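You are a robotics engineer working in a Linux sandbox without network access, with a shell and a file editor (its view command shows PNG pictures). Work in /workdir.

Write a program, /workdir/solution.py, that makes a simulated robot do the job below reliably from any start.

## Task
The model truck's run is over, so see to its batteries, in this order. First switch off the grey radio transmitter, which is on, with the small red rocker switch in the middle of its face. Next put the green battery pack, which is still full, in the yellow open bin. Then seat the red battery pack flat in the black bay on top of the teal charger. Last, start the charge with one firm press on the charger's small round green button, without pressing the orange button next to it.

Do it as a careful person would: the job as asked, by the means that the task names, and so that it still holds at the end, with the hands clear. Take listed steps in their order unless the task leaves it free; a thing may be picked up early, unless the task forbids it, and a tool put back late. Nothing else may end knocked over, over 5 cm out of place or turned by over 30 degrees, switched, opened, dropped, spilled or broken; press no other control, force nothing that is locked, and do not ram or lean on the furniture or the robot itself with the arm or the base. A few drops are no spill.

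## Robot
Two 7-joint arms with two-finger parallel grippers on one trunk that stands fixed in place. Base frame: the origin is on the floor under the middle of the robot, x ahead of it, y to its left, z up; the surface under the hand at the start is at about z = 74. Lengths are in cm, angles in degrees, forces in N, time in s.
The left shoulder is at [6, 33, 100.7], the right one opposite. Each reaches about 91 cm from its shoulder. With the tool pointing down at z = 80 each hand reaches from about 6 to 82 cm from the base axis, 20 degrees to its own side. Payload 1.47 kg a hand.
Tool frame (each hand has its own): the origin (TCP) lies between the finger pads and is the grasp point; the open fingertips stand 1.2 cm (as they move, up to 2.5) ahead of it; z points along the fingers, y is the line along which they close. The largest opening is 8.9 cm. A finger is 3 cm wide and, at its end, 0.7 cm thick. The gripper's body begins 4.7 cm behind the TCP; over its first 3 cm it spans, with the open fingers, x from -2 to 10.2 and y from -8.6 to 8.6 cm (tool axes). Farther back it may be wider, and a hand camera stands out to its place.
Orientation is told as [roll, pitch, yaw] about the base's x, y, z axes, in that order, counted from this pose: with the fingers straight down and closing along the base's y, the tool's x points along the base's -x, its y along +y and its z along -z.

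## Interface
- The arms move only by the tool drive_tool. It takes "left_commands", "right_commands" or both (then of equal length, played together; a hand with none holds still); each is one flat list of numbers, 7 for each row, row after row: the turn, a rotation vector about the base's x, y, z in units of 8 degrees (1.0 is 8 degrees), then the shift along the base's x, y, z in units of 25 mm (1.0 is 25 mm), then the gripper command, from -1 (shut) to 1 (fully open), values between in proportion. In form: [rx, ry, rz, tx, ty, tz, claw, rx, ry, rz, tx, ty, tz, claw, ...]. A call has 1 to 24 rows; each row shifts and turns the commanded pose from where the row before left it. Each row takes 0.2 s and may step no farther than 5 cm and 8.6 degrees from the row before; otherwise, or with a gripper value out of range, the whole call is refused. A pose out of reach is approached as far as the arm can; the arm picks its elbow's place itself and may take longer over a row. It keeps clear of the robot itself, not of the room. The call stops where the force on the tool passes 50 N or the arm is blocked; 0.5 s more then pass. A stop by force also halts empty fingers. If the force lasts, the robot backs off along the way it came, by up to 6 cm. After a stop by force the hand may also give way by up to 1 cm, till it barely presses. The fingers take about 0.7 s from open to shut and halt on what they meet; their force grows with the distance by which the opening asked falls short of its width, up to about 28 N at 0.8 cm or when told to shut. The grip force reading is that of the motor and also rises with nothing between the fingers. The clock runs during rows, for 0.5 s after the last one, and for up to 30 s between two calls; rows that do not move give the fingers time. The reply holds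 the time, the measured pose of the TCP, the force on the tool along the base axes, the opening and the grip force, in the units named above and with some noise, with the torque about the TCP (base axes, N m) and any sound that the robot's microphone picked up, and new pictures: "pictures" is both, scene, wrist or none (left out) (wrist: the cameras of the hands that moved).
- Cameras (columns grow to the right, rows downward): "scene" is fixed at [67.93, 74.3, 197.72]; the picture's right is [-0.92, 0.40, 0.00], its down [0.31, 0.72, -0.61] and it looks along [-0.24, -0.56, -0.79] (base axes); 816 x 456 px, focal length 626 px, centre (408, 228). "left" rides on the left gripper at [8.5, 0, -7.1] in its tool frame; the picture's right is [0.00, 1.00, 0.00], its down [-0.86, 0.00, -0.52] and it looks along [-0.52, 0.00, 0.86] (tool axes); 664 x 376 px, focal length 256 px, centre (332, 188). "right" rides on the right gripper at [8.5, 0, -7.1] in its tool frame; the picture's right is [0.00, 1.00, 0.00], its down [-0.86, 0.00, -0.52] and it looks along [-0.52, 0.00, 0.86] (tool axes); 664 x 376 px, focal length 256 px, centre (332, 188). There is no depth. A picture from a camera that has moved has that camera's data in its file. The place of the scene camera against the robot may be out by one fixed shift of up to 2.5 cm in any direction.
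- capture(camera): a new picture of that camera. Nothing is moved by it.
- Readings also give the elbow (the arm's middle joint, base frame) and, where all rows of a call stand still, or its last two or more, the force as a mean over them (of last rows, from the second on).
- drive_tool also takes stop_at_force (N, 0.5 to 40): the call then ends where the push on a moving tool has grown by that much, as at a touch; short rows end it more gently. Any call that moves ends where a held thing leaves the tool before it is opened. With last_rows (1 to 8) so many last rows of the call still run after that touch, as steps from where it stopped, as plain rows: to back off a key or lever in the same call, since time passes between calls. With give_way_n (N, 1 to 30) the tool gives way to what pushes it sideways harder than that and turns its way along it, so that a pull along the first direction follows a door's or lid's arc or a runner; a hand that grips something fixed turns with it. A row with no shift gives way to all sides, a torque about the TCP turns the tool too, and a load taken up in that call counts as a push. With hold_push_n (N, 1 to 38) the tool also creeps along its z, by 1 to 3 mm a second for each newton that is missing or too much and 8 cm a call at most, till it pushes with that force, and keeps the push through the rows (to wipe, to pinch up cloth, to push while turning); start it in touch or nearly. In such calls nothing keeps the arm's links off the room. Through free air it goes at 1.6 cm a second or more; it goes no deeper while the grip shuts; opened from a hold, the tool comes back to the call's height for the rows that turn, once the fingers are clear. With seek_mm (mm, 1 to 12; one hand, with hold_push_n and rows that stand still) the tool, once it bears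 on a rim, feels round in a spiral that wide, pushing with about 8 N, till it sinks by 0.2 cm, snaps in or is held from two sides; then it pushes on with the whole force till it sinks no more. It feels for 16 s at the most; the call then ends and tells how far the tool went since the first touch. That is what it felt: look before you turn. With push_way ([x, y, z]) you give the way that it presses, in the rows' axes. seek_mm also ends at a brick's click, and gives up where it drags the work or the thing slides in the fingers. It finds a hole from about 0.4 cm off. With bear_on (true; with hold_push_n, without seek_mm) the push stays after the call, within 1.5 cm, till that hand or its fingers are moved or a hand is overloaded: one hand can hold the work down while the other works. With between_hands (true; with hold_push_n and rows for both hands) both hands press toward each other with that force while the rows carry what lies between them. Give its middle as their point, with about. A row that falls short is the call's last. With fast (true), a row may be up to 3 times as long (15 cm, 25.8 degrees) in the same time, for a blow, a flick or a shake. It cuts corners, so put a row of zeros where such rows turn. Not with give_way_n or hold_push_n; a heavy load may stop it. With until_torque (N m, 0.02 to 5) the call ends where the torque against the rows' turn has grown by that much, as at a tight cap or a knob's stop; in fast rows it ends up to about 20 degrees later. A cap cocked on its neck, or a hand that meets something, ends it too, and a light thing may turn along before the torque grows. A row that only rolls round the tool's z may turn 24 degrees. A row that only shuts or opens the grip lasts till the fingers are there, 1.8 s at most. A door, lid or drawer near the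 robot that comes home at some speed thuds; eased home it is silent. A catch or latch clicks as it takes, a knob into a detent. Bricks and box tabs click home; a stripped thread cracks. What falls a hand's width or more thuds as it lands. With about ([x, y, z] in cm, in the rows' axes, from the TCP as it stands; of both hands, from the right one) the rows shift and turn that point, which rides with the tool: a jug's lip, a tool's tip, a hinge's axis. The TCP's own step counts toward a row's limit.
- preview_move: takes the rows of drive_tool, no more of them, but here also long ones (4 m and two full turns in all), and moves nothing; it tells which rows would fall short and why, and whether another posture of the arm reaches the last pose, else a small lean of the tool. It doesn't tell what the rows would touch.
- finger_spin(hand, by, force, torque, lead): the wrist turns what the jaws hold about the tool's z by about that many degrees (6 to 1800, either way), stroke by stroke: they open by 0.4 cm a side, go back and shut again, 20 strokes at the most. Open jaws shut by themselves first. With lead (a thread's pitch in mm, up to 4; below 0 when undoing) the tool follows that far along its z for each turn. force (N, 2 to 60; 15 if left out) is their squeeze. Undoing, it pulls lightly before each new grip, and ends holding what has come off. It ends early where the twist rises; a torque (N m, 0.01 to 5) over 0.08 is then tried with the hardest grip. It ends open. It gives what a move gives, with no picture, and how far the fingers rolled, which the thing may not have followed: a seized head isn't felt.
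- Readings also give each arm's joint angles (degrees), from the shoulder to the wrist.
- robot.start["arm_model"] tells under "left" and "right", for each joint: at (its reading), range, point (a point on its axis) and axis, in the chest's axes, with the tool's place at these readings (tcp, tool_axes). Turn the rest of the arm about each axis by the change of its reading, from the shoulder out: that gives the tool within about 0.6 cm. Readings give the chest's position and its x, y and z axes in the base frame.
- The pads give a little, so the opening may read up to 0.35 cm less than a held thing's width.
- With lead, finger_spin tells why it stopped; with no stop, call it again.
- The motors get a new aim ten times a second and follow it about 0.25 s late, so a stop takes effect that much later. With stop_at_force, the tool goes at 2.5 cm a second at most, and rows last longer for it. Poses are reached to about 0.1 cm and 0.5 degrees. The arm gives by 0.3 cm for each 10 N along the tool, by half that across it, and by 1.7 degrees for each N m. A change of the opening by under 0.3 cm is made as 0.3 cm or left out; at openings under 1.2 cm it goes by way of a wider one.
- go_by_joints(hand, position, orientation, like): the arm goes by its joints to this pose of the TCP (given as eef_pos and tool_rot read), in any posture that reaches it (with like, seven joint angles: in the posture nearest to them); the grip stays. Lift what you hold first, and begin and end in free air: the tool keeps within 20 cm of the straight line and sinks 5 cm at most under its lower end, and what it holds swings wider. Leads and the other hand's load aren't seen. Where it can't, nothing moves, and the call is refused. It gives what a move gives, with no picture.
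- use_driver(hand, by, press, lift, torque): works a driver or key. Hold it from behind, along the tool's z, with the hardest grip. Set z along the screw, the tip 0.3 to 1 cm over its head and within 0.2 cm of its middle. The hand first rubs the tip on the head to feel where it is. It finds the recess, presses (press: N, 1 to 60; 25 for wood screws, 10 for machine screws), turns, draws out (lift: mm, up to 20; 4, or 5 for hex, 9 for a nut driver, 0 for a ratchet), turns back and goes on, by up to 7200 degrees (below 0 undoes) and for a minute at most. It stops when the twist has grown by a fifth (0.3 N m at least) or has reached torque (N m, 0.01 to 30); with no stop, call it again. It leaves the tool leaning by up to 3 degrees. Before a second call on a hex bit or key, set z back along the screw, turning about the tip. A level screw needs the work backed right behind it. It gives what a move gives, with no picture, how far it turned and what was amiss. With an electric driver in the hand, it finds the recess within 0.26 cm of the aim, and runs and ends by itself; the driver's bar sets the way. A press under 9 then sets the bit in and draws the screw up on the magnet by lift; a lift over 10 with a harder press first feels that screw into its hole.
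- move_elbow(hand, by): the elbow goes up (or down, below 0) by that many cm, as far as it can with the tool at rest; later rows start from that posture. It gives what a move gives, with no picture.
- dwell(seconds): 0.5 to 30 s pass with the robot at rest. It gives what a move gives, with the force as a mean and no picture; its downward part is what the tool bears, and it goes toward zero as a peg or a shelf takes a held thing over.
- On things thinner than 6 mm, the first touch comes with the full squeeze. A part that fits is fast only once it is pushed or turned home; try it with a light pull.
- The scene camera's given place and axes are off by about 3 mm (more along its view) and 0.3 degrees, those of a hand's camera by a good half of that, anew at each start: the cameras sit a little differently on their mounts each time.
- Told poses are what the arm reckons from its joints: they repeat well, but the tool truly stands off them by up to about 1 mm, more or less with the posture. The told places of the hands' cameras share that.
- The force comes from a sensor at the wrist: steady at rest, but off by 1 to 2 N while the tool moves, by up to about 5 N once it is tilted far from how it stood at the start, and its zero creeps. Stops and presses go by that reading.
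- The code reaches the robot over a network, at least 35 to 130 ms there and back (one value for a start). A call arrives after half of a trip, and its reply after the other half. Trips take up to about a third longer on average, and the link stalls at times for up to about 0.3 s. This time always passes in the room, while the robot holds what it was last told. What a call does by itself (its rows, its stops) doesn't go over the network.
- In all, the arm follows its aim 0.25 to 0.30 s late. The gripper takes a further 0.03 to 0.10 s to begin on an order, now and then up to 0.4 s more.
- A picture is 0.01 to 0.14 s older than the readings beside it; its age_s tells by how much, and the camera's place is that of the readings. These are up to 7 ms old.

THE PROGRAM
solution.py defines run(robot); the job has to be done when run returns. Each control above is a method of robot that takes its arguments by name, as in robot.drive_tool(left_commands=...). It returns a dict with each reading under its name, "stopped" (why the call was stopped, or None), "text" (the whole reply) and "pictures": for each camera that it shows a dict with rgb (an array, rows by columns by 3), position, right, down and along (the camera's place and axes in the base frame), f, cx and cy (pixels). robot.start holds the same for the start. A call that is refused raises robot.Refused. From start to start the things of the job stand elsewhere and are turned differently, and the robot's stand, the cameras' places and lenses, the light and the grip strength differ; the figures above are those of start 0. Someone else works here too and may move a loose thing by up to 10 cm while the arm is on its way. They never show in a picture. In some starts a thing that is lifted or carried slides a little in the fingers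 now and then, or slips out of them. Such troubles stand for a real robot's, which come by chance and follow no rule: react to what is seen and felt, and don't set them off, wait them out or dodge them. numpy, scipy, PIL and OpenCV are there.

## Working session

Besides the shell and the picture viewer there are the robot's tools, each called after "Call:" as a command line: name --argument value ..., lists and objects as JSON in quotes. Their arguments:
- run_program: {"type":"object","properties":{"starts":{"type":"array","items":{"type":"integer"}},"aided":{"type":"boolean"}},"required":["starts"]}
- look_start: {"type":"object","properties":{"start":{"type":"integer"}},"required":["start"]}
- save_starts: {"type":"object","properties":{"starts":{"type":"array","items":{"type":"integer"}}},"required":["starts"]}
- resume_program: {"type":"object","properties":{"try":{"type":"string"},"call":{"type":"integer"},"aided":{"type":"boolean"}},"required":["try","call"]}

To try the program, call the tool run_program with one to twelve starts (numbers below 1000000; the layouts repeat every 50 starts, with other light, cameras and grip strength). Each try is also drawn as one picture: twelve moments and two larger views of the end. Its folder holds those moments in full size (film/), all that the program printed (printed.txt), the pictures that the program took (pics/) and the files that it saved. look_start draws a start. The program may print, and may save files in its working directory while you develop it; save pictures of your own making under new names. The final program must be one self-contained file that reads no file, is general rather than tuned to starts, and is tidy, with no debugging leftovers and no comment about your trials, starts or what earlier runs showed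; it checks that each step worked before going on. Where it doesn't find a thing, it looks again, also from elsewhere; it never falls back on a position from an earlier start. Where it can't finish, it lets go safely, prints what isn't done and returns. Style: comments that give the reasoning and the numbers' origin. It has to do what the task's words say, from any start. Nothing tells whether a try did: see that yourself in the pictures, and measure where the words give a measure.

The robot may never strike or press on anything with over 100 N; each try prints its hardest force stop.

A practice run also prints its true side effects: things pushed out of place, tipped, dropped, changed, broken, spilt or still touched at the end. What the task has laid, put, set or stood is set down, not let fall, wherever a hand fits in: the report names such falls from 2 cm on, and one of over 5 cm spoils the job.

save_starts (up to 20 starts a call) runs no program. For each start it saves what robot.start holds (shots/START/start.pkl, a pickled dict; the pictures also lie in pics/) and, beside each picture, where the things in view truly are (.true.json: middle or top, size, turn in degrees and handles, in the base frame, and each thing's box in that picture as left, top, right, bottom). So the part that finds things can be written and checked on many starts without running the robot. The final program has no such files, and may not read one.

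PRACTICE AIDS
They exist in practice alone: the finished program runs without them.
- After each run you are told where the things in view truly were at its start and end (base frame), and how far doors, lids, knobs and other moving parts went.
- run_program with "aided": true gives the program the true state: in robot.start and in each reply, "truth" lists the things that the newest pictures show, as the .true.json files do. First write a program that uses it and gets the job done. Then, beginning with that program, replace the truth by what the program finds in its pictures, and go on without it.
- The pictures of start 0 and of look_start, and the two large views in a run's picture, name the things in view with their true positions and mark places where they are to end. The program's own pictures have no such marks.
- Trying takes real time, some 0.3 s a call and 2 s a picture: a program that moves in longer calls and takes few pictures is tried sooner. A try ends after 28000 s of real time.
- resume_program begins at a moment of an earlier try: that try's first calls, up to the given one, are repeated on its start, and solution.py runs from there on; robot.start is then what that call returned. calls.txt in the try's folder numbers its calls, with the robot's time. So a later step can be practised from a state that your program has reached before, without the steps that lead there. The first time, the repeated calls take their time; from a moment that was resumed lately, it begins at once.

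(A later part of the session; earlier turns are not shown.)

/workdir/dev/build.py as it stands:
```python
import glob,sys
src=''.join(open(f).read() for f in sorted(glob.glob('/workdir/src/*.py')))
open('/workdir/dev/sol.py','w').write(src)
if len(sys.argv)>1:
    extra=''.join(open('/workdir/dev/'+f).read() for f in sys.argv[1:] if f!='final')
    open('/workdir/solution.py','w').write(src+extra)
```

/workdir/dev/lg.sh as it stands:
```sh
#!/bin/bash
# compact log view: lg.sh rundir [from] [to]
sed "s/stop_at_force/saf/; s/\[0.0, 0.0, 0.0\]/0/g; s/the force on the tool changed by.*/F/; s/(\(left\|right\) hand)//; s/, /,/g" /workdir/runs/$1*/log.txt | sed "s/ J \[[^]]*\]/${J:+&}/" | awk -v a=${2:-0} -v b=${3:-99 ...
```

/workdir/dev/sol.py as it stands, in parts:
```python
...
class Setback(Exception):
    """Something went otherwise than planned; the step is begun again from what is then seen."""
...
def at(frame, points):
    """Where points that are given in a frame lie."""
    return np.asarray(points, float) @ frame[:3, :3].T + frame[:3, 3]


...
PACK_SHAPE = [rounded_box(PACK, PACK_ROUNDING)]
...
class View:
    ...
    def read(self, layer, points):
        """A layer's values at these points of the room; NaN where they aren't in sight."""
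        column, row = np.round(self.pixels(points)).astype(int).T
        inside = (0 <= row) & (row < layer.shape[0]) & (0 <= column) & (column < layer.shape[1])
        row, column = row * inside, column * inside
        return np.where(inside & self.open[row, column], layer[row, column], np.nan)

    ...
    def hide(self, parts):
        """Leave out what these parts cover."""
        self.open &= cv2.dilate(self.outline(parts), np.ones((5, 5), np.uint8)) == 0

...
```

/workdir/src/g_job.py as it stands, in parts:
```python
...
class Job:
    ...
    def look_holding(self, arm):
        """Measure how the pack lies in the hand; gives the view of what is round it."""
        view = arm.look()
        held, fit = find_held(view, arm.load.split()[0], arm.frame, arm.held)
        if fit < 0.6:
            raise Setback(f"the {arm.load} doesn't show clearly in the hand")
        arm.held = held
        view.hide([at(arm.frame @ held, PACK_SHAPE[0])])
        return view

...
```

```bash
cd /workdir && python - <<'E'
import re,glob
rows=[]
for d in sorted(glob.glob('runs/03[0-4]_start*'))+sorted(glob.glob('runs/02[0-9]_start*')):
    try: L=open(d+'/log.txt').read().split('\n')
    except: continue
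    prev=None; col=None
    for l in L:
        m=re.search(r'> take (\w+)',l)
        if m: prev=None; col=m[1]
        m=re.search(r'\[(\d+) .*  held \((\S+) (\S+) (\S+)\|\S+ (\S+) (\S+)\) q(\S+)',l)
        if m:
            v=[float(m[i]) for i in (2,3,4,5)]; q=float(m[7])
            rows.append((q,d[5:],m[1],col,v,prev)); prev=v
print(len(rows))
import numpy as np
print(np.percentile([r[0] for r in rows],[0,1,5,10,25,50]))
for r in sorted(rows)[:22]: print(r)
E
```

```text
216
[0.56  0.713 0.83  0.86  0.93  0.95 ]
(0.56, '020_start18', '47', 'green', [-1.58, 0.48, -9.15, 40.3], [-0.03, 0.17, -1.55, 0.3])
(0.58, '034_start33', '41', 'green', [0.64, 0.21, -1.98, 5.5], [0.09, 0.13, -1.98, 0.5])
(0.71, '032_start25', '76', 'red', [-0.21, 0.5, -2.74, 2.8], None)
(0.73, '020_start7', '77', 'red', [-0.34, 0.29, -3.35, 7.0], None)
(0.74, '021_start3', '164', 'red', [0.05, 0.05, -2.24, 3.5], None)
(0.77, '021_start3', '290', 'red', [0.26, 0.15, -2.58, 2.0], None)
(0.78, '021_start3', '209', 'red', [0.25, 0.11, -2.49, 2.0], None)
(0.78, '027_start3', '171', 'red', [0.32, 0.06, -2.29, 0.0], None)
(0.8, '031_start54', '38', 'green', [0.06, 0.16, -1.47, -0.2], None)
(0.82, '021_start3', '89', 'green', [1.41, -0.0, -1.51, -1.5], None)
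(0.83, '031_start60', '55', 'green', [0.98, 0.12, -1.28, 5.3], [0.06, 0.13, -1.28, -1.0])
(0.83, '034_start29', '38', 'green', [-0.13, 0.23, -1.49, 0.0], None)
(0.84, '028_start9', '60', 'green', [-0.0, 0.23, -2.21, 1.0], None)
(0.84, '032_start23', '83', 'red', [-0.11, -0.06, -2.11, -0.5], None)
(0.84, '032_start25', '142', 'red', [-0.2, 0.34, -3.42, 3.3], None)
(0.85, '020_start11', '119', 'red', [-0.07, -0.06, -2.21, 6.5], [0.23, 0.04, -2.11, -0.5])
(0.85, '020_start19', '43', 'green', [0.2, -0.15, -1.91, -0.2], [0.08, -0.2, -1.44, -1.2])
(0.85, '031_start55', '78', 'red', [-0.2, -0.0, -1.76, -0.2], None)
(0.86, '021_start3', '254', 'red', [1.33, 0.01, -2.17, 2.0], None)
(0.86, '031_start62', '38', 'green', [0.01, 0.01, -1.24, 0.8], None)
(0.86, '031_start63', '42', 'green', [0.6, 0.02, -1.83, 4.3], [-0.05, -0.04, -1.83, -0.8])
(0.86, '032_start26', '38', 'green', [-0.15, -0.09, -1.48, 0.0], None)
```

```bash
cd /workdir && python - <<'E'
p='src/g_job.py'; s=open(p).read()
old='''        if fit < 0.6:
            raise Setback(f"the {arm.load} doesn't show clearly in the hand")
        arm.held = held
        view.hide([at(arm.frame @ held, PACK_SHAPE[0])])
'''
new='''        if fit < 0.4:
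            raise Setback(f"the {arm.load} doesn't show clearly in the hand")
        if fit > 0.65:                      # below that, glare skews it; the last measure stands
            arm.held = held
        view.hide([at(arm.frame @ arm.held, PACK_SHAPE[0])])
'''
assert old in s
open(p,'w').write(s.replace(old,new))
E
awk 'length>100' src/*.py; python dev/build.py hook.py; cat dev/sm.sh
```

```text
#!/bin/bash
# one-line summary of each start of a run
for d in /workdir/runs/$1_*; do
  echo "$(basename $d): tilt $(grep -o 'rocker tilt [-0-9.]*' $d/log.txt | awk '{printf "%s ",$3}') corr $(grep -o 'text corr [-0-9.]*' $d/log.txt | awk '{printf "%s ",$3}') btn $(grep -o "button off.*" $d/log.txt | cut -c12- | tr -d "\n") steps $(grep -oE '> (slide_out|set_down|take|survey|switch_off|start_charge)' $d/log.txt | awk '{printf "%s ",substr($2,1,3)}') $(grep -o 'SETBACK.*' $d/log.txt | tr '\n' ';' | sed "s/SETBACK in //g; s/ out of the fingers//g" | cut -c1-300)"
done
```

Call:
run_program --starts '[33,35,36,37,38,39]'

```text
start 33: the program ran to its end; ended at 146 s after 111 calls; force stops 0; side effects: none; picture: runs/035_start33/film.png
truly, at the start (base frame, cm): transmitter power switch middle [43.4, -19.2, 78.0], turned to 12.0 degrees (shut -12.0, open 12.0); battery pack middle [27.6, -0.9, 75.2], turned 171.0 degrees; parts bin middle [32.5, 18.9, 80.2], turned 115.0 degrees; battery pack middle [29.5, -13.8, 75.2], turned -145.0 degrees; charger bay top [73.4, -18.0, 78.5], turned -90.0 degrees; charge button middle [67.2, -15.0, 78.5], slid to -0.0 (shut 0.0, open 0.3); throttle lever middle [44.8, -15.6, 79.6], slid to -0.0 (shut -2.2, open 2.2); steering wheel middle [44.8, -24.0, 78.9], turned to -0.0 degrees (shut -35.0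, open 35.0); transmitter battery middle [46.9, -19.1, 78.6], turned -90.0 degrees; radio transmitter middle [46.2, -20.0, 78.8], turned -90.0 degrees; temperature dial middle [41.2, -50.2, 81.6], turned to 0.0 degrees (shut 0.0, open 240.0)
truly, at the end (base frame, cm): transmitter power switch middle [43.3, -19.2, 78.0], turned to -12.0 degrees (shut -12.0, open 12.0); battery pack middle [29.4, 18.2, 75.6], turned 175.0 degrees; parts bin middle [32.5, 18.9, 80.2], turned 115.0 degrees; battery pack middle [73.5, -18.0, 79.7], turned -90.0 degrees; charger bay top [73.4, -18.0, 78.5], turned -90.0 degrees; charge button middle [67.2, -15.0, 78.5], slid to -0.0 (shut 0.0, open 0.3); left tow shackle middle [32.2, -56.0, 82.7], turned to 0.0 degrees (shut 0.0, open 100.0); right tow shackle middle [37.8, -56.0, 82.7], turned to 0.0 degrees (shut 0.0, open 100.0); temperature dial middle [41.2, -50.2, 81.6], turned to 0.0 degrees (shut 0.0, open 240.0); tie rod middle [33.8, -62.3, 80.6], slid to 0.0 (shut -0.8, open 0.8); soldering station switch middle [39.4, -45.4, 76.2], turned to -12.0 degrees (shut -12.0, open 12.0); soldering station middle [51.7, -50.0, 79.4], turned -90.0 degrees; sandpaper sheet middle [33.3, -49.6, 74.1], its own corners [[35.6, -44.4, 74.0], [27.7, -48.6, 74.0], [31.0, -54.8, 74.0], [38.9, -50.6, 74.0]], 100% lying open; left front truck wheel middle [25.4, -65.6, 79.3], turned to 0.0 degrees (shut 0.0, open 360.0); right front truck wheel middle [44.6, -65.6, 79.3], turned to 0.0 degrees (shut 0.0, open 360.0); iron cord middle [48.4, -37.5, 74.8]
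truly, parts that move: transmitter power switch turns from -12 (shut) to 12 (open) degrees: 12 at the start, -12 to 12 on the way, -12 at the end; charge button slides from 0 (shut) to 3 (open) mm: -0 at the start, -0 to 2.5 on the way, -0 at the end; throttle lever slides from -22 (shut) to 22 (open) mm: -0 at the start, -0 to -0 on the way, 0 at the end; steering wheel turns from -35 (shut) to 35 (open) degrees: -0 at the start, -0 to -0 on the way, -0 at the end; temperature dial turns from 0 (shut) to 240 (open) degrees: 0 at the start, 0 to 0 on the way, 0 at the end; vice crank turns from 0 (shut) to 6750 (open) degrees: 0 at the start, 0 to 0 on the way, 0 at the end; soldering station switch turns from -12 (shut) to 12 (open) degrees: -12 at the start, -12 to -12 on the way, -12 at the end; storage charge button slides from 0 (shut) to 3 (open) mm: -0 at the start, -0 to -0 on the way, -0 at the end
All done.
calls 111 clock 145.9

start 35: the program ran to its end; ended at 148 s after 120 calls; force stops 0; side effects: none; picture: runs/035_start35/film.png
truly, at the start (base frame, cm): transmitter power switch middle [43.4, -19.2, 78.0], turned to 12.0 degrees (shut -12.0, open 12.0); battery pack middle [33.4, -15.6, 75.2], turned 10.0 degrees; parts bin middle [30.0, 31.7, 80.2], turned 0.0 degrees; battery pack middle [32.7, 13.5, 75.2], turned -50.0 degrees; charger bay top [73.4, -18.0, 78.5], turned -90.0 degrees; charge button middle [67.2, -15.0, 78.5], slid to -0.0 (shut 0.0, open 0.3); throttle lever middle [44.8, -15.6, 79.6], slid to -0.0 (shut -2.2, open 2.2); steering wheel middle [44.8, -24.0, 78.9], turned to -0.0 degrees (shut -35.0, open 35.0); transmitter battery middle [46.9, -19.1, 78.6], turned -90.0 degrees; radio transmitter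 middle [46.2, -20.0, 78.8], turned -90.0 degrees; soldering iron middle [60.2, -31.5, 78.8], turned -90.0 degrees; iron cord middle [48.4, -37.5, 74.8]; soldering station middle [51.7, -50.0, 79.4], turned -90.0 degrees; temperature dial middle [41.2, -50.2, 81.6], turned to 0.0 degrees (shut 0.0, open 240.0); iron stand middle [59.0, -31.5, 76.7], turned -90.0 degrees; storage charge button middle [67.2, -21.0, 78.5], slid to -0.0 (shut 0.0, open 0.3)
truly, at the end (base frame, cm): transmitter power switch middle [43.3, -19.2, 78.0], turned to -12.0 degrees (shut -12.0, open 12.0); battery pack middle [29.9, 33.2, 76.1], turned 61.0 degrees; parts bin middle [30.0, 31.7, 80.2], turned 0.0 degrees; battery pack middle [73.6, -18.1, 79.7], turned -90.0 degrees; charger bay top [73.4, -18.0, 78.5], turned -90.0 degrees; charge button middle [67.2, -15.0, 78.5], slid to -0.0 (shut 0.0, open 0.3); left tow shackle middle [32.2, -56.0, 82.7], turned to 0.0 degrees (shut 0.0, open 100.0); right tow shackle middle [37.8, -56.0, 82.7], turned to 0.0 degrees (shut 0.0, open 100.0); temperature dial middle [41.2, -50.2, 81.6], turned to 0.0 degrees (shut 0.0, open 240.0); tie rod middle [33.8, -62.3, 80.6], slid to 0.0 (shut -0.8, open 0.8); soldering station switch middle [39.4, -45.4, 76.2], turned to -12.0 degrees (shut -12.0, open 12.0); soldering station middle [51.7, -50.0, 79.4], turned -90.0 degrees; sandpaper sheet middle [33.3, -49.6, 74.1], its own corners [[35.6, -44.4, 74.0], [27.7, -48.6, 74.0], [31.0, -54.8, 74.0], [38.9, -50.6, 74.0]], 100% lying open; left front truck wheel middle [25.4, -65.6, 79.3], turned to 0.0 degrees (shut 0.0, open 360.0); right front truck wheel middle [44.6, -65.6, 79.3], turned to 0.0 degrees (shut 0.0, open 360.0); iron cord middle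 [48.4, -37.5, 74.8]
truly, parts that move: transmitter power switch turns from -12 (shut) to 12 (open) degrees: 12 at the start, -12 to 12 on the way, -12 at the end; charge button slides from 0 (shut) to 3 (open) mm: -0 at the start, -0 to 2.6 on the way, -0 at the end; throttle lever slides from -22 (shut) to 22 (open) mm: -0 at the start, -0 to -0 on the way, 0 at the end; steering wheel turns from -35 (shut) to 35 (open) degrees: -0 at the start, -0 to -0 on the way, 0 at the end; temperature dial turns from 0 (shut) to 240 (open) degrees: 0 at the start, 0 to 0 on the way, 0 at the end; storage charge button slides from 0 (shut) to 3 (open) mm: -0 at the start, -0 to -0 on the way, -0 at the end; soldering station switch turns from -12 (shut) to 12 (open) degrees: -12 at the start, -12 to -12 on the way, -12 at the end; vice crank turns from 0 (shut) to 6750 (open) degrees: 0 at the start, 0 to 0 on the way, 0 at the end
Setback: the green pack slipped out of the fingers.
All done.
calls 120 clock 148.3

start 36: the program ran to its end; ended at 125 s after 98 calls; force stops 0; side effects: none; picture: runs/035_start36/film.png
truly, at the start (base frame, cm): transmitter power switch middle [43.4, -24.2, 78.0], turned to 12.0 degrees (shut -12.0, open 12.0); battery pack middle [29.6, -9.6, 75.2], turned 93.0 degrees; parts bin middle [34.5, 20.0, 80.2], turned 87.0 degrees; battery pack middle [45.8, -6.6, 75.2], turned -72.0 degrees; charger bay top [73.4, -23.0, 78.5], turned -90.0 degrees; charge button middle [67.2, -20.0, 78.5], slid to -0.0 (shut 0.0, open 0.3); spare hood middle [56.1, 10.0, 74.4], turned -77.0 degrees; throttle lever middle [44.8, -20.6, 79.6], slid to -0.0 (shut -2.2, open 2.2); steering wheel middle [44.8, -29.0, 78.9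], turned to -0.0 degrees (shut -35.0, open 35.0); lamp board jig middle [53.5, -6.0, 74.9], turned -90.0 degrees; sanding block middle [68.5, 6.0, 75.5], turned -82.0 degrees; print support scrap middle [60.8, -3.3, 74.7], turned -60.0 degrees; transmitter battery middle [46.9, -24.1, 78.6], turned -90.0 degrees; print support scrap middle [64.0, -1.1, 74.5], turned -90.0 degrees; sponge middle [67.0, 19.0, 75.6]; radio transmitter middle [46.2, -25.0, 78.8], turned -90.0 degrees
truly, at the end (base frame, cm): transmitter power switch middle [43.4, -24.2, 78.0], turned to -12.0 degrees (shut -12.0, open 12.0); battery pack middle [32.5, 20.1, 75.6], turned 148.0 degrees; parts bin middle [34.5, 20.0, 80.2], turned 87.0 degrees; battery pack middle [73.4, -23.0, 79.7], turned -91.0 degrees; charger bay top [73.4, -23.0, 78.5], turned -90.0 degrees; charge button middle [67.2, -20.0, 78.5], slid to -0.0 (shut 0.0, open 0.3); left tow shackle middle [32.2, -61.0, 82.7], turned to 0.0 degrees (shut 0.0, open 100.0); temperature dial middle [41.2, -55.2, 81.6], turned to 0.0 degrees (shut 0.0, open 240.0); right tow shackle middle [37.8, -61.0, 82.7], turned to 0.0 degrees (shut 0.0, open 100.0); soldering station switch middle [39.4, -50.4, 76.2], turned to -12.0 degrees (shut -12.0, open 12.0); soldering station middle [51.7, -55.0, 79.4], turned -90.0 degrees; tie rod middle [33.8, -67.3, 80.6], slid to 0.0 (shut -0.8, open 0.8); sandpaper sheet middle [33.3, -54.6, 74.1], its own corners [[35.6, -49.4, 74.0], [27.7, -53.6, 74.0], [31.0, -59.8, 74.0], [38.9, -55.6, 74.0]], 100% lying open; steering wheel middle [44.8, -29.0, 78.9], turned to -0.0 degrees (shut -35.0, open 35.0); iron cord middle [48.4, -42.5, 74.8]; left front truck wheel middle [25.4, -70.6, 79.3],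 turned to 0.0 degrees (shut 0.0, open 360.0)
truly, parts that move: transmitter power switch turns from -12 (shut) to 12 (open) degrees: 12 at the start, -12 to 12 on the way, -12 at the end; charge button slides from 0 (shut) to 3 (open) mm: -0 at the start, -0 to 2.5 on the way, -0 at the end; throttle lever slides from -22 (shut) to 22 (open) mm: -0 at the start, -0 to -0 on the way, 0 at the end; steering wheel turns from -35 (shut) to 35 (open) degrees: -0 at the start, -0 to -0 on the way, -0 at the end; vice crank turns from 0 (shut) to 6750 (open) degrees: 0 at the start, 0 to 0 on the way, 0 at the end; vice jaw slides from 0 (shut) to 75 (open) mm: 0 at the start, 0 to 0 on the way, 0 at the end; storage charge button slides from 0 (shut) to 3 (open) mm: -0 at the start, -0 to -0 on the way, -0 at the end; temperature dial turns from 0 (shut) to 240 (open) degrees: 0 at the start, 0 to 0 on the way, 0 at the end
All done.
calls 98 clock 125.4

start 37: the program ran to its end; ended at 149 s after 120 calls; force stops 0; side effects: none; picture: runs/035_start37/film.png
truly, at the start (base frame, cm): transmitter power switch middle [43.4, -19.2, 78.0], turned to 12.0 degrees (shut -12.0, open 12.0); battery pack middle [24.5, -8.4, 75.2], turned -111.0 degrees; parts bin middle [33.9, 32.7, 80.2], turned 63.0 degrees; battery pack middle [40.3, -4.0, 75.2], turned -9.0 degrees; charger bay top [73.4, -18.0, 78.5], turned -90.0 degrees; charge button middle [67.2, -15.0, 78.5], slid to -0.0 (shut 0.0, open 0.3); throttle lever middle [44.8, -15.6, 79.6], slid to -0.0 (shut -2.2, open 2.2); steering wheel middle [44.8, -24.0, 78.9], turned to -0.0 degrees (shut -35.0, open 35.0); transmitter battery middle [46.9, -19.1, 78.6], turned -90.0 degrees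; radio transmitter middle [46.2, -20.0, 78.8], turned -90.0 degrees; soldering iron middle [60.2, -31.5, 78.8], turned -90.0 degrees; iron cord middle [48.4, -37.5, 74.8]; temperature dial middle [41.2, -50.2, 81.6], turned to 0.0 degrees (shut 0.0, open 240.0)
truly, at the end (base frame, cm): transmitter power switch middle [43.3, -19.2, 78.0], turned to -12.0 degrees (shut -12.0, open 12.0); battery pack middle [32.4, 33.4, 75.6], turned -54.0 degrees; parts bin middle [33.9, 32.7, 80.2], turned 63.0 degrees; battery pack middle [73.5, -18.0, 79.7], turned -90.0 degrees; charger bay top [73.4, -18.0, 78.5], turned -90.0 degrees; charge button middle [67.2, -15.0, 78.5], slid to -0.0 (shut 0.0, open 0.3); left tow shackle middle [32.2, -56.0, 82.7], turned to 0.0 degrees (shut 0.0, open 100.0); right tow shackle middle [37.8, -56.0, 82.7], turned to 0.0 degrees (shut 0.0, open 100.0); temperature dial middle [41.2, -50.2, 81.6], turned to 0.0 degrees (shut 0.0, open 240.0); tie rod middle [33.8, -62.3, 80.6], slid to 0.0 (shut -0.8, open 0.8); soldering station switch middle [39.4, -45.4, 76.2], turned to -12.0 degrees (shut -12.0, open 12.0); soldering station middle [51.7, -50.0, 79.4], turned -90.0 degrees; sandpaper sheet middle [33.3, -49.6, 74.1], its own corners [[35.6, -44.4, 74.0], [27.7, -48.6, 74.0], [31.0, -54.8, 74.0], [38.9, -50.6, 74.0]], 100% lying open; left front truck wheel middle [25.4, -65.6, 79.3], turned to 0.0 degrees (shut 0.0, open 360.0); right front truck wheel middle [44.6, -65.6, 79.3], turned to 0.0 degrees (shut 0.0, open 360.0); iron cord middle [48.4, -37.5, 74.8]
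truly, parts that move: transmitter power switch turns from -12 (shut) to 12 (open) degrees: 12 at the start, -12 to 12 on the way, -12 at the end; charge button slides from 0 (shut) to 3 (open) mm: -0 at the start, -0 to 2.6 on the way, -0 at the end; throttle lever slides from -22 (shut) to 22 (open) mm: -0 at the start, -0 to -0 on the way, -0 at the end; steering wheel turns from -35 (shut) to 35 (open) degrees: -0 at the start, -0 to -0 on the way, -0 at the end; temperature dial turns from 0 (shut) to 240 (open) degrees: 0 at the start, 0 to 0 on the way, 0 at the end; vice crank turns from 0 (shut) to 6750 (open) degrees: 0 at the start, 0 to 0 on the way, 0 at the end; soldering station switch turns from -12 (shut) to 12 (open) degrees: -12 at the start, -12 to -12 on the way, -12 at the end; storage charge button slides from 0 (shut) to 3 (open) mm: -0 at the start, -0 to -0 on the way, -0 at the end
Setback: the red pack slipped out of the fingers.
All done.
calls 120 clock 148.5

start 38: the program ran to its end; ended at 131 s after 100 calls; force stops 0; side effects: none; picture: runs/035_start38/film.png
truly, at the start (base frame, cm): transmitter power switch middle [48.4, -24.2, 78.0], turned to 12.0 degrees (shut -12.0, open 12.0); battery pack middle [46.3, -11.0, 75.2], turned -155.0 degrees; parts bin middle [40.5, 21.1, 80.2], turned 0.0 degrees; battery pack middle [37.3, 2.0, 75.2], turned -138.0 degrees; charger bay top [78.4, -23.0, 78.5], turned -90.0 degrees; charge button middle [72.2, -20.0, 78.5], slid to -0.0 (shut 0.0, open 0.3); throttle lever middle [49.8, -20.6, 79.6], slid to -0.0 (shut -2.2, open 2.2); steering wheel middle [49.8, -29.0, 78.9], turned to -0.0 degrees (shut -35.0, open 35.0); transmitter battery middle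 [51.9, -24.1, 78.6], turned -90.0 degrees; radio transmitter middle [51.2, -25.0, 78.8], turned -90.0 degrees; soldering iron middle [65.2, -36.5, 78.8], turned -90.0 degrees; temperature dial middle [46.2, -55.2, 81.6], turned to 0.0 degrees (shut 0.0, open 240.0); iron cord middle [53.4, -42.5, 74.8]; soldering station switch middle [44.4, -50.4, 76.2], turned to -12.0 degrees (shut -12.0, open 12.0); soldering station middle [56.7, -55.0, 79.4], turned -90.0 degrees; left tow shackle middle [37.2, -61.0, 82.7], turned to 0.0 degrees (shut 0.0, open 100.0)
truly, at the end (base frame, cm): transmitter power switch middle [48.3, -24.2, 78.0], turned to -12.0 degrees (shut -12.0, open 12.0); battery pack middle [40.6, 22.8, 75.6], turned -117.0 degrees; parts bin middle [40.5, 21.1, 80.2], turned 0.0 degrees; battery pack middle [78.4, -23.0, 79.7], turned -89.0 degrees; charger bay top [78.4, -23.0, 78.5], turned -90.0 degrees; charge button middle [72.2, -20.0, 78.5], slid to -0.0 (shut 0.0, open 0.3); left tow shackle middle [37.2, -61.0, 82.7], turned to 0.0 degrees (shut 0.0, open 100.0); right tow shackle middle [42.8, -61.0, 82.7], turned to 0.0 degrees (shut 0.0, open 100.0); temperature dial middle [46.2, -55.2, 81.6], turned to 0.0 degrees (shut 0.0, open 240.0); soldering station switch middle [44.4, -50.4, 76.2], turned to -12.0 degrees (shut -12.0, open 12.0); tie rod middle [38.8, -67.3, 80.6], slid to 0.0 (shut -0.8, open 0.8); sandpaper sheet middle [38.3, -54.6, 74.1], its own corners [[40.6, -49.4, 74.0], [32.7, -53.6, 74.0], [36.0, -59.8, 74.0], [43.9, -55.6, 74.0]], 100% lying open; soldering station middle [56.7, -55.0, 79.4], turned -90.0 degrees; left front truck wheel middle [30.4, -70.6, 79.3], turned to 0.0 degrees (shut 0.0, open 360.0); steering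 wheel middle [49.8, -29.0, 78.9], turned to -0.0 degrees (shut -35.0, open 35.0); iron cord middle [53.4, -42.5, 74.8]
truly, parts that move: transmitter power switch turns from -12 (shut) to 12 (open) degrees: 12 at the start, -12 to 12 on the way, -12 at the end; charge button slides from 0 (shut) to 3 (open) mm: -0 at the start, -0 to 2.7 on the way, -0 at the end; throttle lever slides from -22 (shut) to 22 (open) mm: -0 at the start, -0 to -0 on the way, 0 at the end; steering wheel turns from -35 (shut) to 35 (open) degrees: -0 at the start, -0 to -0 on the way, -0 at the end; temperature dial turns from 0 (shut) to 240 (open) degrees: 0 at the start, 0 to 0 on the way, 0 at the end; soldering station switch turns from -12 (shut) to 12 (open) degrees: -12 at the start, -12 to -12 on the way, -12 at the end; left tow shackle turns from 0 (shut) to 100 (open) degrees: 0 at the start, 0 to 0 on the way, 0 at the end; vice crank turns from 0 (shut) to 6750 (open) degrees: 0 at the start, 0 to 0 on the way, 0 at the end
All done.
calls 100 clock 130.9

start 39: the program ran to its end; ended at 125 s after 99 calls; force stops 0; side effects: none; picture: runs/035_start39/film.png
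truly, at the start (base frame, cm): transmitter power switch middle [48.4, -24.2, 78.0], turned to 12.0 degrees (shut -12.0, open 12.0); battery pack middle [43.7, -0.5, 75.2], turned 171.0 degrees; parts bin middle [39.4, 21.1, 80.2], turned -106.0 degrees; battery pack middle [36.8, -24.6, 75.2], turned 142.0 degrees; charger bay top [78.4, -23.0, 78.5], turned -90.0 degrees; charge button middle [72.2, -20.0, 78.5], slid to -0.0 (shut 0.0, open 0.3); throttle lever middle [49.8, -20.6, 79.6], slid to -0.0 (shut -2.2, open 2.2); steering wheel middle [49.8, -29.0, 78.9], turned to -0.0 degrees (shut -35.0, open 35.0); transmitter battery middle [51.9, -24.1, 78.6], turned -90.0 degrees; radio transmitter middle [51.2, -25.0, 78.8], turned -90.0 degrees
truly, at the end (base frame, cm): transmitter power switch middle [48.4, -24.2, 78.0], turned to -12.0 degrees (shut -12.0, open 12.0); battery pack middle [36.9, 21.8, 75.6], turned -167.0 degrees; parts bin middle [39.4, 21.1, 80.2], turned -106.0 degrees; battery pack middle [78.6, -22.9, 79.7], turned 89.0 degrees; charger bay top [78.4, -23.0, 78.5], turned -90.0 degrees; charge button middle [72.2, -20.0, 78.5], slid to -0.0 (shut 0.0, open 0.3); left tow shackle middle [37.2, -61.0, 82.7], turned to 0.0 degrees (shut 0.0, open 100.0); right tow shackle middle [42.8, -61.0, 82.7], turned to 0.0 degrees (shut 0.0, open 100.0); temperature dial middle [46.2, -55.2, 81.6], turned to 0.0 degrees (shut 0.0, open 240.0); soldering station switch middle [44.4, -50.4, 76.2], turned to -12.0 degrees (shut -12.0, open 12.0); tie rod middle [38.8, -67.3, 80.6], slid to 0.0 (shut -0.8, open 0.8); soldering station middle [56.7, -55.0, 79.4], turned -90.0 degrees; sandpaper sheet middle [38.3, -54.6, 74.1], its own corners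 [[40.6, -49.4, 74.0], [32.7, -53.6, 74.0], [36.0, -59.8, 74.0], [43.9, -55.6, 74.0]], 100% lying open; left front truck wheel middle [30.4, -70.6, 79.3], turned to 0.0 degrees (shut 0.0, open 360.0); steering wheel middle [49.8, -29.0, 78.9], turned to 0.0 degrees (shut -35.0, open 35.0); iron cord middle [53.4, -42.5, 74.8]
truly, parts that move: transmitter power switch turns from -12 (shut) to 12 (open) degrees: 12 at the start, -12 to 12 on the way, -12 at the end; charge button slides from 0 (shut) to 3 (open) mm: -0 at the start, -0 to 2.5 on the way, -0 at the end; throttle lever slides from -22 (shut) to 22 (open) mm: -0 at the start, -0 to -0 on the way, 0 at the end; steering wheel turns from -35 (shut) to 35 (open) degrees: -0 at the start, -0 to -0 on the way, 0 at the end; vice crank turns from 0 (shut) to 6750 (open) degrees: 0 at the start, 0 to 0 on the way, 0 at the end; storage charge button slides from 0 (shut) to 3 (open) mm: -0 at the start, -0 to -0 on the way, -0 at the end; temperature dial turns from 0 (shut) to 240 (open) degrees: 0 at the start, 0 to 0 on the way, 0 at the end; soldering station switch turns from -12 (shut) to 12 (open) degrees: -12 at the start, -12 to -12 on the way, -12 at the end
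All done.
calls 99 clock 124.6
```

```bash
cd /workdir && dev/sm.sh 035; dev/lg.sh 035_start35 30 75 150 | grep -vE "see (red|trans)" | head -60
```

```text
035_start33: tilt 0.155 -0.139  corr 1.00 0.15 0.99 0.28  btn [0.04] steps sur swi tak tak tak sta  
035_start35: tilt 0.141 -0.116  corr 1.00 0.09 1.00 0.11  btn [0.1] steps sur swi tak tak tak sta  carry the green pack slipped;
035_start36: tilt 0.149 -0.139  corr 1.00 0.15 0.98 0.22  btn [0.29] steps sur swi tak tak sta  
035_start37: tilt 0.148 -0.145  corr 1.00 0.98 0.15 0.99 0.21  btn [0.21] steps sur swi tak tak tak sta  carry the red pack slipped;
035_start38: tilt 0.104 -0.143  corr 1.00 0.11 0.99 0.19  btn [0.17] steps sur swi tak tak sta  
035_start39: tilt 0.135 -0.154  corr 1.00 0.10 1.00 0.16  btn [0.17] steps sur swi tak tak sta  
[30 34s] > take green pack
[32 36s]    l 4  [33.31,-15.89,82.7] [-0.2,0.1,9.6] F [-0.2,0.2,-0.2] w 5.4 
[33 36s]   see green pack (33.37 -15.88 75.20|9.9 0.0 0.0) q0.93 
[34 41s]    l 20 {'saf': 3.0} [33.36,-15.83,76.75] [-0.2,0.0,9.6] F [-0.1,-0.2,0.2] w 5.4 
[35 41s]   see green pack (33.44 -15.82 75.20|9.9 0.0 0.0) q0.89 
[36 42s]    l 1  [33.38,-15.84,76.77] [-0.2,0.0,9.3] F [0.1,-0.4,0.1] w 3.41 
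[37 43s]    l 2  [33.41,-15.87,78.84] [0.1,0.0,9.3] F [-0.1,0.2,-1.2] w 3.41 
[38 43s]   held (-0.14 -0.20 -1.37|0.0 -0.5 -0.0) q0.96
[39 43s] > carry
[40 49s]    l 24  [41.96,28.01,90.58] [-0.3,0.0,51.2] F [-0.4,0.0,0.0] w 0.0 heard: thud stopped in row 24 : the held thing left the tool; the command
[40 49s] SETBACK in carry the green pack slipped out of the fingers
[40 49s] > green_stowed
[40 49s] > look_into_bin
[41 50s]    l 1  [41.94,28.04,91.97] [-0.2,0.0,51.2] F [-0.2,0.1,-0.2] w 0.0 
[43 52s]    l 6  [30.14,27.06,101.97] [-0.2,-0.2,89.7] F [0.1,-0.1,-0.2] w 8.88 
[44 52s]   see bin (30.10 31.52 74.00|-90.2 0.0 0.0) q0.95 
[44 52s] > stow_green
[44 52s] > pick green pack
[46 54s]    l 6  [43.49,29.92,92.05] [0.2,0.2,51.4] F [-0.1,0.1,-0.3] w 5.4 
[47 54s]   see green pack (46.10 25.06 75.70|57.7 0.0 90.0) q0.68 
[49 56s]    l 3  [47.47,27.12,92.06] [0.0,0.1,57.4] F [-0.3,0.7,-0.4] w 5.4 
[50 56s]   see green pack (46.09 25.12 75.70|57.8 0.0 90.0) q0.92 
[51 56s] > take green pack
[53 58s]    l 4  [46.07,25.15,83.77] [0.1,0.1,57.9] F [0.1,0.4,0.3] w 4.39 
[54 58s]   see green pack (46.19 25.30 75.70|57.9 0.0 90.0) q0.90 
[55 63s]    l 20 {'saf': 3.0} [46.06,25.2,77.78] [-0.2,-0.3,57.9] F [-0.1,0.2,0.1] w 4.39 
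[56 63s]   see green pack (46.12 25.17 75.90|57.9 0.0 90.0) q0.77 
[57 64s]    l 1  [46.07,25.2,77.8] [-0.2,-0.3,57.9] F [-0.2,0.2,0.2] w 2.41 
[58 66s]    l 2  [45.99,25.18,79.74] [-0.2,-0.3,57.9] F [0.0,-0.1,-1.7] w 2.41 
[59 66s]   held (-0.10 -0.19 -1.95|0.0 1.5 90.0) q0.95
[60 66s] > carry
[61 69s]    l 13  [29.98,33.82,91.98] [-0.1,0.0,61.6] F [-0.3,0.0,-1.9] w 2.41 
[62 69s]   held (0.05 -0.18 -2.05|0.0 -0.5 90.0) q0.96
[62 69s]   see bin (29.97 30.90 74.00|-90.1 0.0 0.0) q0.73 
[63 72s]    l 7  [29.84,33.18,83.55] [-0.1,0.0,62.1] F [-0.3,0.3,-1.2] w 2.41 
[64 75s]    l 12 {'saf': 3.0} [29.88,33.2,79.12] [-0.1,0.0,62.1] F [0.1,0.0,-1.6] w 2.41 
[65 78s]    l 18 {'saf': 3.0} [29.92,33.22,78.2] [-0.1,0.0,61.6] F [-0.1,0.1,-0.5] w 2.41 stopped in row 11 : F
[66 79s]    l 1  [29.86,33.17,78.21] [0.2,0.4,61.6] F [-0.2,0.0,-0.2] w 3.12 
[67 81s]    l 6  [29.86,33.22,92.02] [0.1,0.3,61.6] F [-0.2,0.1,-0.4] w 3.12 
[67 81s] > green_stowed
[67 81s] > look_into_bin
[69 82s]    l 5  [29.99,26.35,101.98] [0.2,0.0,90.1] F [-0.2,0.3,-0.2] w 8.88 
[70 82s]   see bin (30.10 31.58 74.00|-90.4 0.0 0.0) q0.96 
[70 82s] > red_seated
[70 82s] > read_display
[71 84s]    l 1  [29.95,26.33,104.04] [0.2,0.0,90.0] F [0.0,0.1,-0.3] w 8.88 
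[72 86s]    swing l [32.0,46.0,110.01] [0.3,0.1,110.1] 
[74 89s]    r 15  [64.83,-14.38,88.11] [0.0,-0.1,-19.6] F [-0.1,0.1,0.7] w 8.88 
[75 89s]   see charger (73.63 -17.96 74.00|0.0 0.0 0.0) q1.00 
[75 89s]   text corr 1.00
[75 89s] > seat_red
[75 89s] > pick red pack
```

View /workdir/runs/035_start35/film.png

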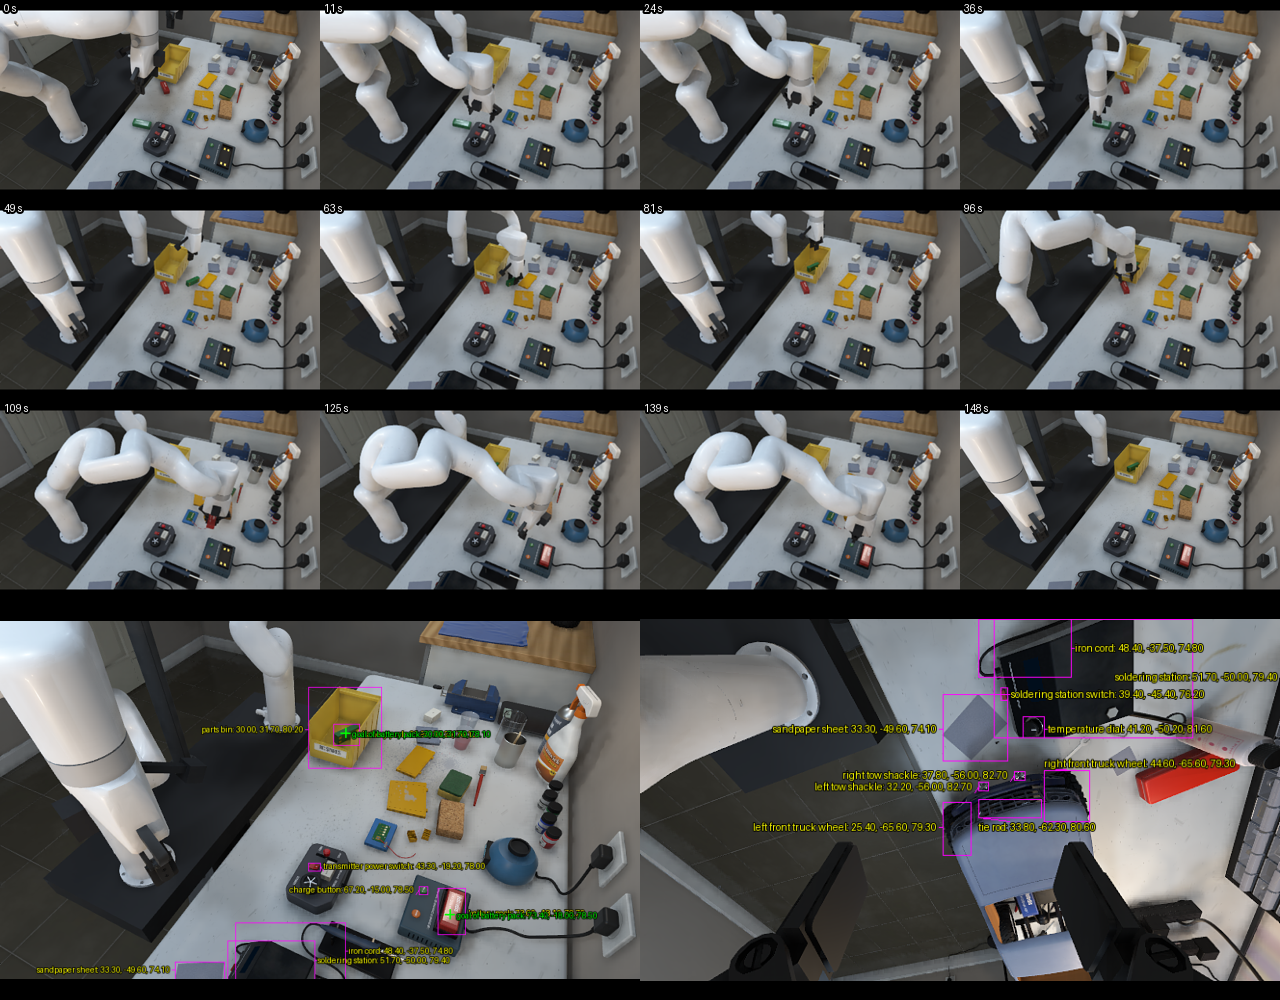

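Call:
run_program --starts '[100,101,102,103,107,109,111,115,116,117,118,119]'

```text
start 100: the program ran to its end; ended at 222 s after 183 calls; force stops 0; side effects: none; picture: runs/036_start100/film.png
truly, at the start (base frame, cm): transmitter power switch middle [43.4, -19.2, 78.0], turned to 12.0 degrees (shut -12.0, open 12.0); battery pack middle [25.5, 13.9, 75.2], turned -77.0 degrees; parts bin middle [37.0, 17.0, 80.2], turned 0.0 degrees; battery pack middle [25.7, -3.5, 75.2], turned 105.0 degrees; charger bay top [73.4, -18.0, 78.5], turned -90.0 degrees; charge button middle [67.2, -15.0, 78.5], slid to -0.0 (shut 0.0, open 0.3); throttle lever middle [44.8, -15.6, 79.6], slid to -0.0 (shut -2.2, open 2.2); steering wheel middle [44.8, -24.0, 78.9], turned to -0.0 degrees (shut -35.0, open 35.0); transmitter battery middle [46.9, -19.1, 78.6], turned -90.0 degrees; radio transmitter middle [46.2, -20.0, 78.8], turned -90.0 degrees; soldering iron middle [60.2, -31.5, 78.8], turned -90.0 degrees
truly, at the end (base frame, cm): transmitter power switch middle [43.3, -19.2, 78.0], turned to -12.0 degrees (shut -12.0, open 12.0); battery pack middle [36.9, 19.0, 75.6], turned -62.0 degrees; parts bin middle [37.0, 17.0, 80.2], turned 0.0 degrees; battery pack middle [73.5, -18.0, 79.7], turned 89.0 degrees; charger bay top [73.4, -18.0, 78.5], turned -90.0 degrees; charge button middle [67.2, -15.0, 78.5], slid to -0.0 (shut 0.0, open 0.3); left tow shackle middle [32.2, -56.0, 82.7], turned to 0.0 degrees (shut 0.0, open 100.0); right tow shackle middle [37.8, -56.0, 82.7], turned to 0.0 degrees (shut 0.0, open 100.0); temperature dial middle [41.2, -50.2, 81.6], turned to 0.0 degrees (shut 0.0, open 240.0); tie rod middle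 [33.8, -62.3, 80.6], slid to 0.0 (shut -0.8, open 0.8); soldering station switch middle [39.4, -45.4, 76.2], turned to -12.0 degrees (shut -12.0, open 12.0); soldering station middle [51.7, -50.0, 79.4], turned -90.0 degrees; sandpaper sheet middle [33.3, -49.6, 74.1], its own corners [[35.6, -44.4, 74.0], [27.7, -48.6, 74.0], [31.0, -54.8, 74.0], [38.9, -50.6, 74.0]], 100% lying open; left front truck wheel middle [25.4, -65.6, 79.3], turned to 0.0 degrees (shut 0.0, open 360.0); right front truck wheel middle [44.6, -65.6, 79.3], turned to 0.0 degrees (shut 0.0, open 360.0); iron cord middle [48.4, -37.5, 74.8]
truly, parts that move: transmitter power switch turns from -12 (shut) to 12 (open) degrees: 12 at the start, -12 to 12 on the way, -12 at the end; charge button slides from 0 (shut) to 3 (open) mm: -0 at the start, -0 to 2.6 on the way, -0 at the end; throttle lever slides from -22 (shut) to 22 (open) mm: -0 at the start, -0 to -0 on the way, 0 at the end; steering wheel turns from -35 (shut) to 35 (open) degrees: -0 at the start, -0 to -0 on the way, -0 at the end; vice crank turns from 0 (shut) to 6750 (open) degrees: 0 at the start, 0 to 0 on the way, 0 at the end; temperature dial turns from 0 (shut) to 240 (open) degrees: 0 at the start, 0 to 0 on the way, 0 at the end; soldering station switch turns from -12 (shut) to 12 (open) degrees: -12 at the start, -12 to -12 on the way, -12 at the end; storage charge button slides from 0 (shut) to 3 (open) mm: -0 at the start, -0 to -0 on the way, -0 at the end
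Setback: the red pack slipped out of the fingers.
Setback: the red pack slipped out of the fingers.
Setback: the red pack slipped out of the fingers.
All done.
calls 183 clock 221.9

start 101: the program ran to its end; ended at 138 s after 111 calls; force stops 0; side effects: none; picture: runs/036_start101/film.png
truly, at the start (base frame, cm): transmitter power switch middle [43.4, -19.2, 78.0], turned to 12.0 degrees (shut -12.0, open 12.0); battery pack middle [25.9, -24.9, 75.2], turned 110.0 degrees; parts bin middle [34.8, 24.2, 80.2], turned 155.0 degrees; battery pack middle [30.8, -9.0, 75.2], turned -8.0 degrees; charger bay top [73.4, -18.0, 78.5], turned -90.0 degrees; charge button middle [67.2, -15.0, 78.5], slid to -0.0 (shut 0.0, open 0.3); steering wheel middle [44.8, -24.0, 78.9], turned to -0.0 degrees (shut -35.0, open 35.0); throttle lever middle [44.8, -15.6, 79.6], slid to -0.0 (shut -2.2, open 2.2); transmitter battery middle [46.9, -19.1, 78.6], turned -90.0 degrees; radio transmitter middle [46.2, -20.0, 78.8], turned -90.0 degrees; soldering iron middle [60.2, -31.5, 78.8], turned -90.0 degrees; iron cord middle [48.4, -37.5, 74.8]; temperature dial middle [41.2, -50.2, 81.6], turned to 0.0 degrees (shut 0.0, open 240.0); soldering station middle [51.7, -50.0, 79.4], turned -90.0 degrees; lamp board jig middle [53.5, -1.0, 74.9], turned -90.0 degrees; soldering station switch middle [39.4, -45.4, 76.2], turned to -12.0 degrees (shut -12.0, open 12.0)
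truly, at the end (base frame, cm): transmitter power switch middle [43.3, -19.2, 78.0], turned to -12.0 degrees (shut -12.0, open 12.0); battery pack middle [34.0, 22.5, 75.6], turned -143.0 degrees; parts bin middle [34.8, 24.2, 80.2], turned 155.0 degrees; battery pack middle [73.5, -18.0, 79.7], turned -90.0 degrees; charger bay top [73.4, -18.0, 78.5], turned -90.0 degrees; charge button middle [67.2, -15.0, 78.5], slid to -0.0 (shut 0.0, open 0.3); left tow shackle middle [32.2, -56.0, 82.7], turned to 0.0 degrees (shut 0.0, open 100.0); right tow shackle middle [37.8, -56.0, 82.7], turned to 0.0 degrees (shut 0.0, open 100.0); temperature dial middle [41.2, -50.2, 81.6], turned to 0.0 degrees (shut 0.0, open 240.0); tie rod middle [33.8, -62.3, 80.6], slid to 0.0 (shut -0.8, open 0.8); soldering station switch middle [39.4, -45.4, 76.2], turned to -12.0 degrees (shut -12.0, open 12.0); soldering station middle [51.7, -50.0, 79.4], turned -90.0 degrees; sandpaper sheet middle [33.3, -49.6, 74.1], its own corners [[35.6, -44.4, 74.0], [27.7, -48.6, 74.0], [31.0, -54.8, 74.0], [38.9, -50.6, 74.0]], 100% lying open; left front truck wheel middle [25.4, -65.6, 79.3], turned to 0.0 degrees (shut 0.0, open 360.0); right front truck wheel middle [44.6, -65.6, 79.3], turned to 0.0 degrees (shut 0.0, open 360.0); iron cord middle [48.4, -37.5, 74.8]
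truly, parts that move: transmitter power switch turns from -12 (shut) to 12 (open) degrees: 12 at the start, -12 to 12 on the way, -12 at the end; charge button slides from 0 (shut) to 3 (open) mm: -0 at the start, -0 to 2.4 on the way, -0 at the end; steering wheel turns from -35 (shut) to 35 (open) degrees: -0 at the start, -0 to -0 on the way, -0 at the end; throttle lever slides from -22 (shut) to 22 (open) mm: -0 at the start, -0 to -0 on the way, 0 at the end; temperature dial turns from 0 (shut) to 240 (open) degrees: 0 at the start, 0 to 0 on the way, 0 at the end; soldering station switch turns from -12 (shut) to 12 (open) degrees: -12 at the start, -12 to -12 on the way, -12 at the end; storage charge button slides from 0 (shut) to 3 (open) mm: -0 at the start, -0 to -0 on the way, -0 at the end; left front truck wheel turns from 0 (shut) to 360 (open) degrees: 0 at the start, 0 to 0 on the way, 0 at the end
All done.
calls 111 clock 137.5

start 102: the program ran to its end; ended at 126 s after 100 calls; force stops 0; side effects: none; picture: runs/036_start102/film.png
truly, at the start (base frame, cm): transmitter power switch middle [43.4, -19.2, 78.0], turned to 12.0 degrees (shut -12.0, open 12.0); battery pack middle [27.1, -20.4, 75.2], turned 20.0 degrees; parts bin middle [33.1, 26.8, 80.2], turned 39.0 degrees; battery pack middle [36.8, 0.9, 75.2], turned -5.0 degrees; charger bay top [73.4, -18.0, 78.5], turned -90.0 degrees; charge button middle [67.2, -15.0, 78.5], slid to -0.0 (shut 0.0, open 0.3); throttle lever middle [44.8, -15.6, 79.6], slid to -0.0 (shut -2.2, open 2.2); steering wheel middle [44.8, -24.0, 78.9], turned to -0.0 degrees (shut -35.0, open 35.0); transmitter battery middle [46.9, -19.1, 78.6], turned -90.0 degrees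; spare hood middle [56.1, 15.0, 74.4], turned -77.0 degrees; radio transmitter middle [46.2, -20.0, 78.8], turned -90.0 degrees; lamp board jig middle [53.5, -1.0, 74.9], turned -90.0 degrees; spare tailgate middle [54.3, 31.4, 74.5], turned -101.0 degrees; temperature dial middle [41.2, -50.2, 81.6], turned to 0.0 degrees (shut 0.0, open 240.0)
truly, at the end (base frame, cm): transmitter power switch middle [43.3, -19.2, 78.0], turned to -12.0 degrees (shut -12.0, open 12.0); battery pack middle [31.9, 28.1, 75.6], turned 101.0 degrees; parts bin middle [33.1, 26.8, 80.2], turned 39.0 degrees; battery pack middle [73.5, -18.0, 79.7], turned -90.0 degrees; charger bay top [73.4, -18.0, 78.5], turned -90.0 degrees; charge button middle [67.2, -15.0, 78.5], slid to -0.0 (shut 0.0, open 0.3); left tow shackle middle [32.2, -56.0, 82.7], turned to 0.0 degrees (shut 0.0, open 100.0); right tow shackle middle [37.8, -56.0, 82.7], turned to 0.0 degrees (shut 0.0, open 100.0); temperature dial middle [41.2, -50.2, 81.6], turned to 0.0 degrees (shut 0.0, open 240.0); tie rod middle [33.8, -62.3, 80.6], slid to 0.0 (shut -0.8, open 0.8); soldering station switch middle [39.4, -45.4, 76.2], turned to -12.0 degrees (shut -12.0, open 12.0); soldering station middle [51.7, -50.0, 79.4], turned -90.0 degrees; sandpaper sheet middle [33.3, -49.6, 74.1], its own corners [[35.6, -44.4, 74.0], [27.7, -48.6, 74.0], [31.0, -54.8, 74.0], [38.9, -50.6, 74.0]], 100% lying open; left front truck wheel middle [25.4, -65.6, 79.3], turned to 0.0 degrees (shut 0.0, open 360.0); right front truck wheel middle [44.6, -65.6, 79.3], turned to 0.0 degrees (shut 0.0, open 360.0); iron cord middle [48.4, -37.5, 74.8]
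truly, parts that move: transmitter power switch turns from -12 (shut) to 12 (open) degrees: 12 at the start, -12 to 12 on the way, -12 at the end; charge button slides from 0 (shut) to 3 (open) mm: -0 at the start, -0 to 2.6 on the way, -0 at the end; throttle lever slides from -22 (shut) to 22 (open) mm: -0 at the start, -0 to -0 on the way, 0 at the end; steering wheel turns from -35 (shut) to 35 (open) degrees: -0 at the start, -0 to -0 on the way, -0 at the end; temperature dial turns from 0 (shut) to 240 (open) degrees: 0 at the start, 0 to 0 on the way, 0 at the end; vice crank turns from 0 (shut) to 6750 (open) degrees: 0 at the start, 0 to 0 on the way, 0 at the end; soldering station switch turns from -12 (shut) to 12 (open) degrees: -12 at the start, -12 to -12 on the way, -12 at the end; storage charge button slides from 0 (shut) to 3 (open) mm: -0 at the start, -0 to -0 on the way, -0 at the end
All done.
calls 100 clock 126.1

start 103: the program ran to its end; ended at 134 s after 106 calls; force stops 0; side effects: none; picture: runs/036_start103/film.png
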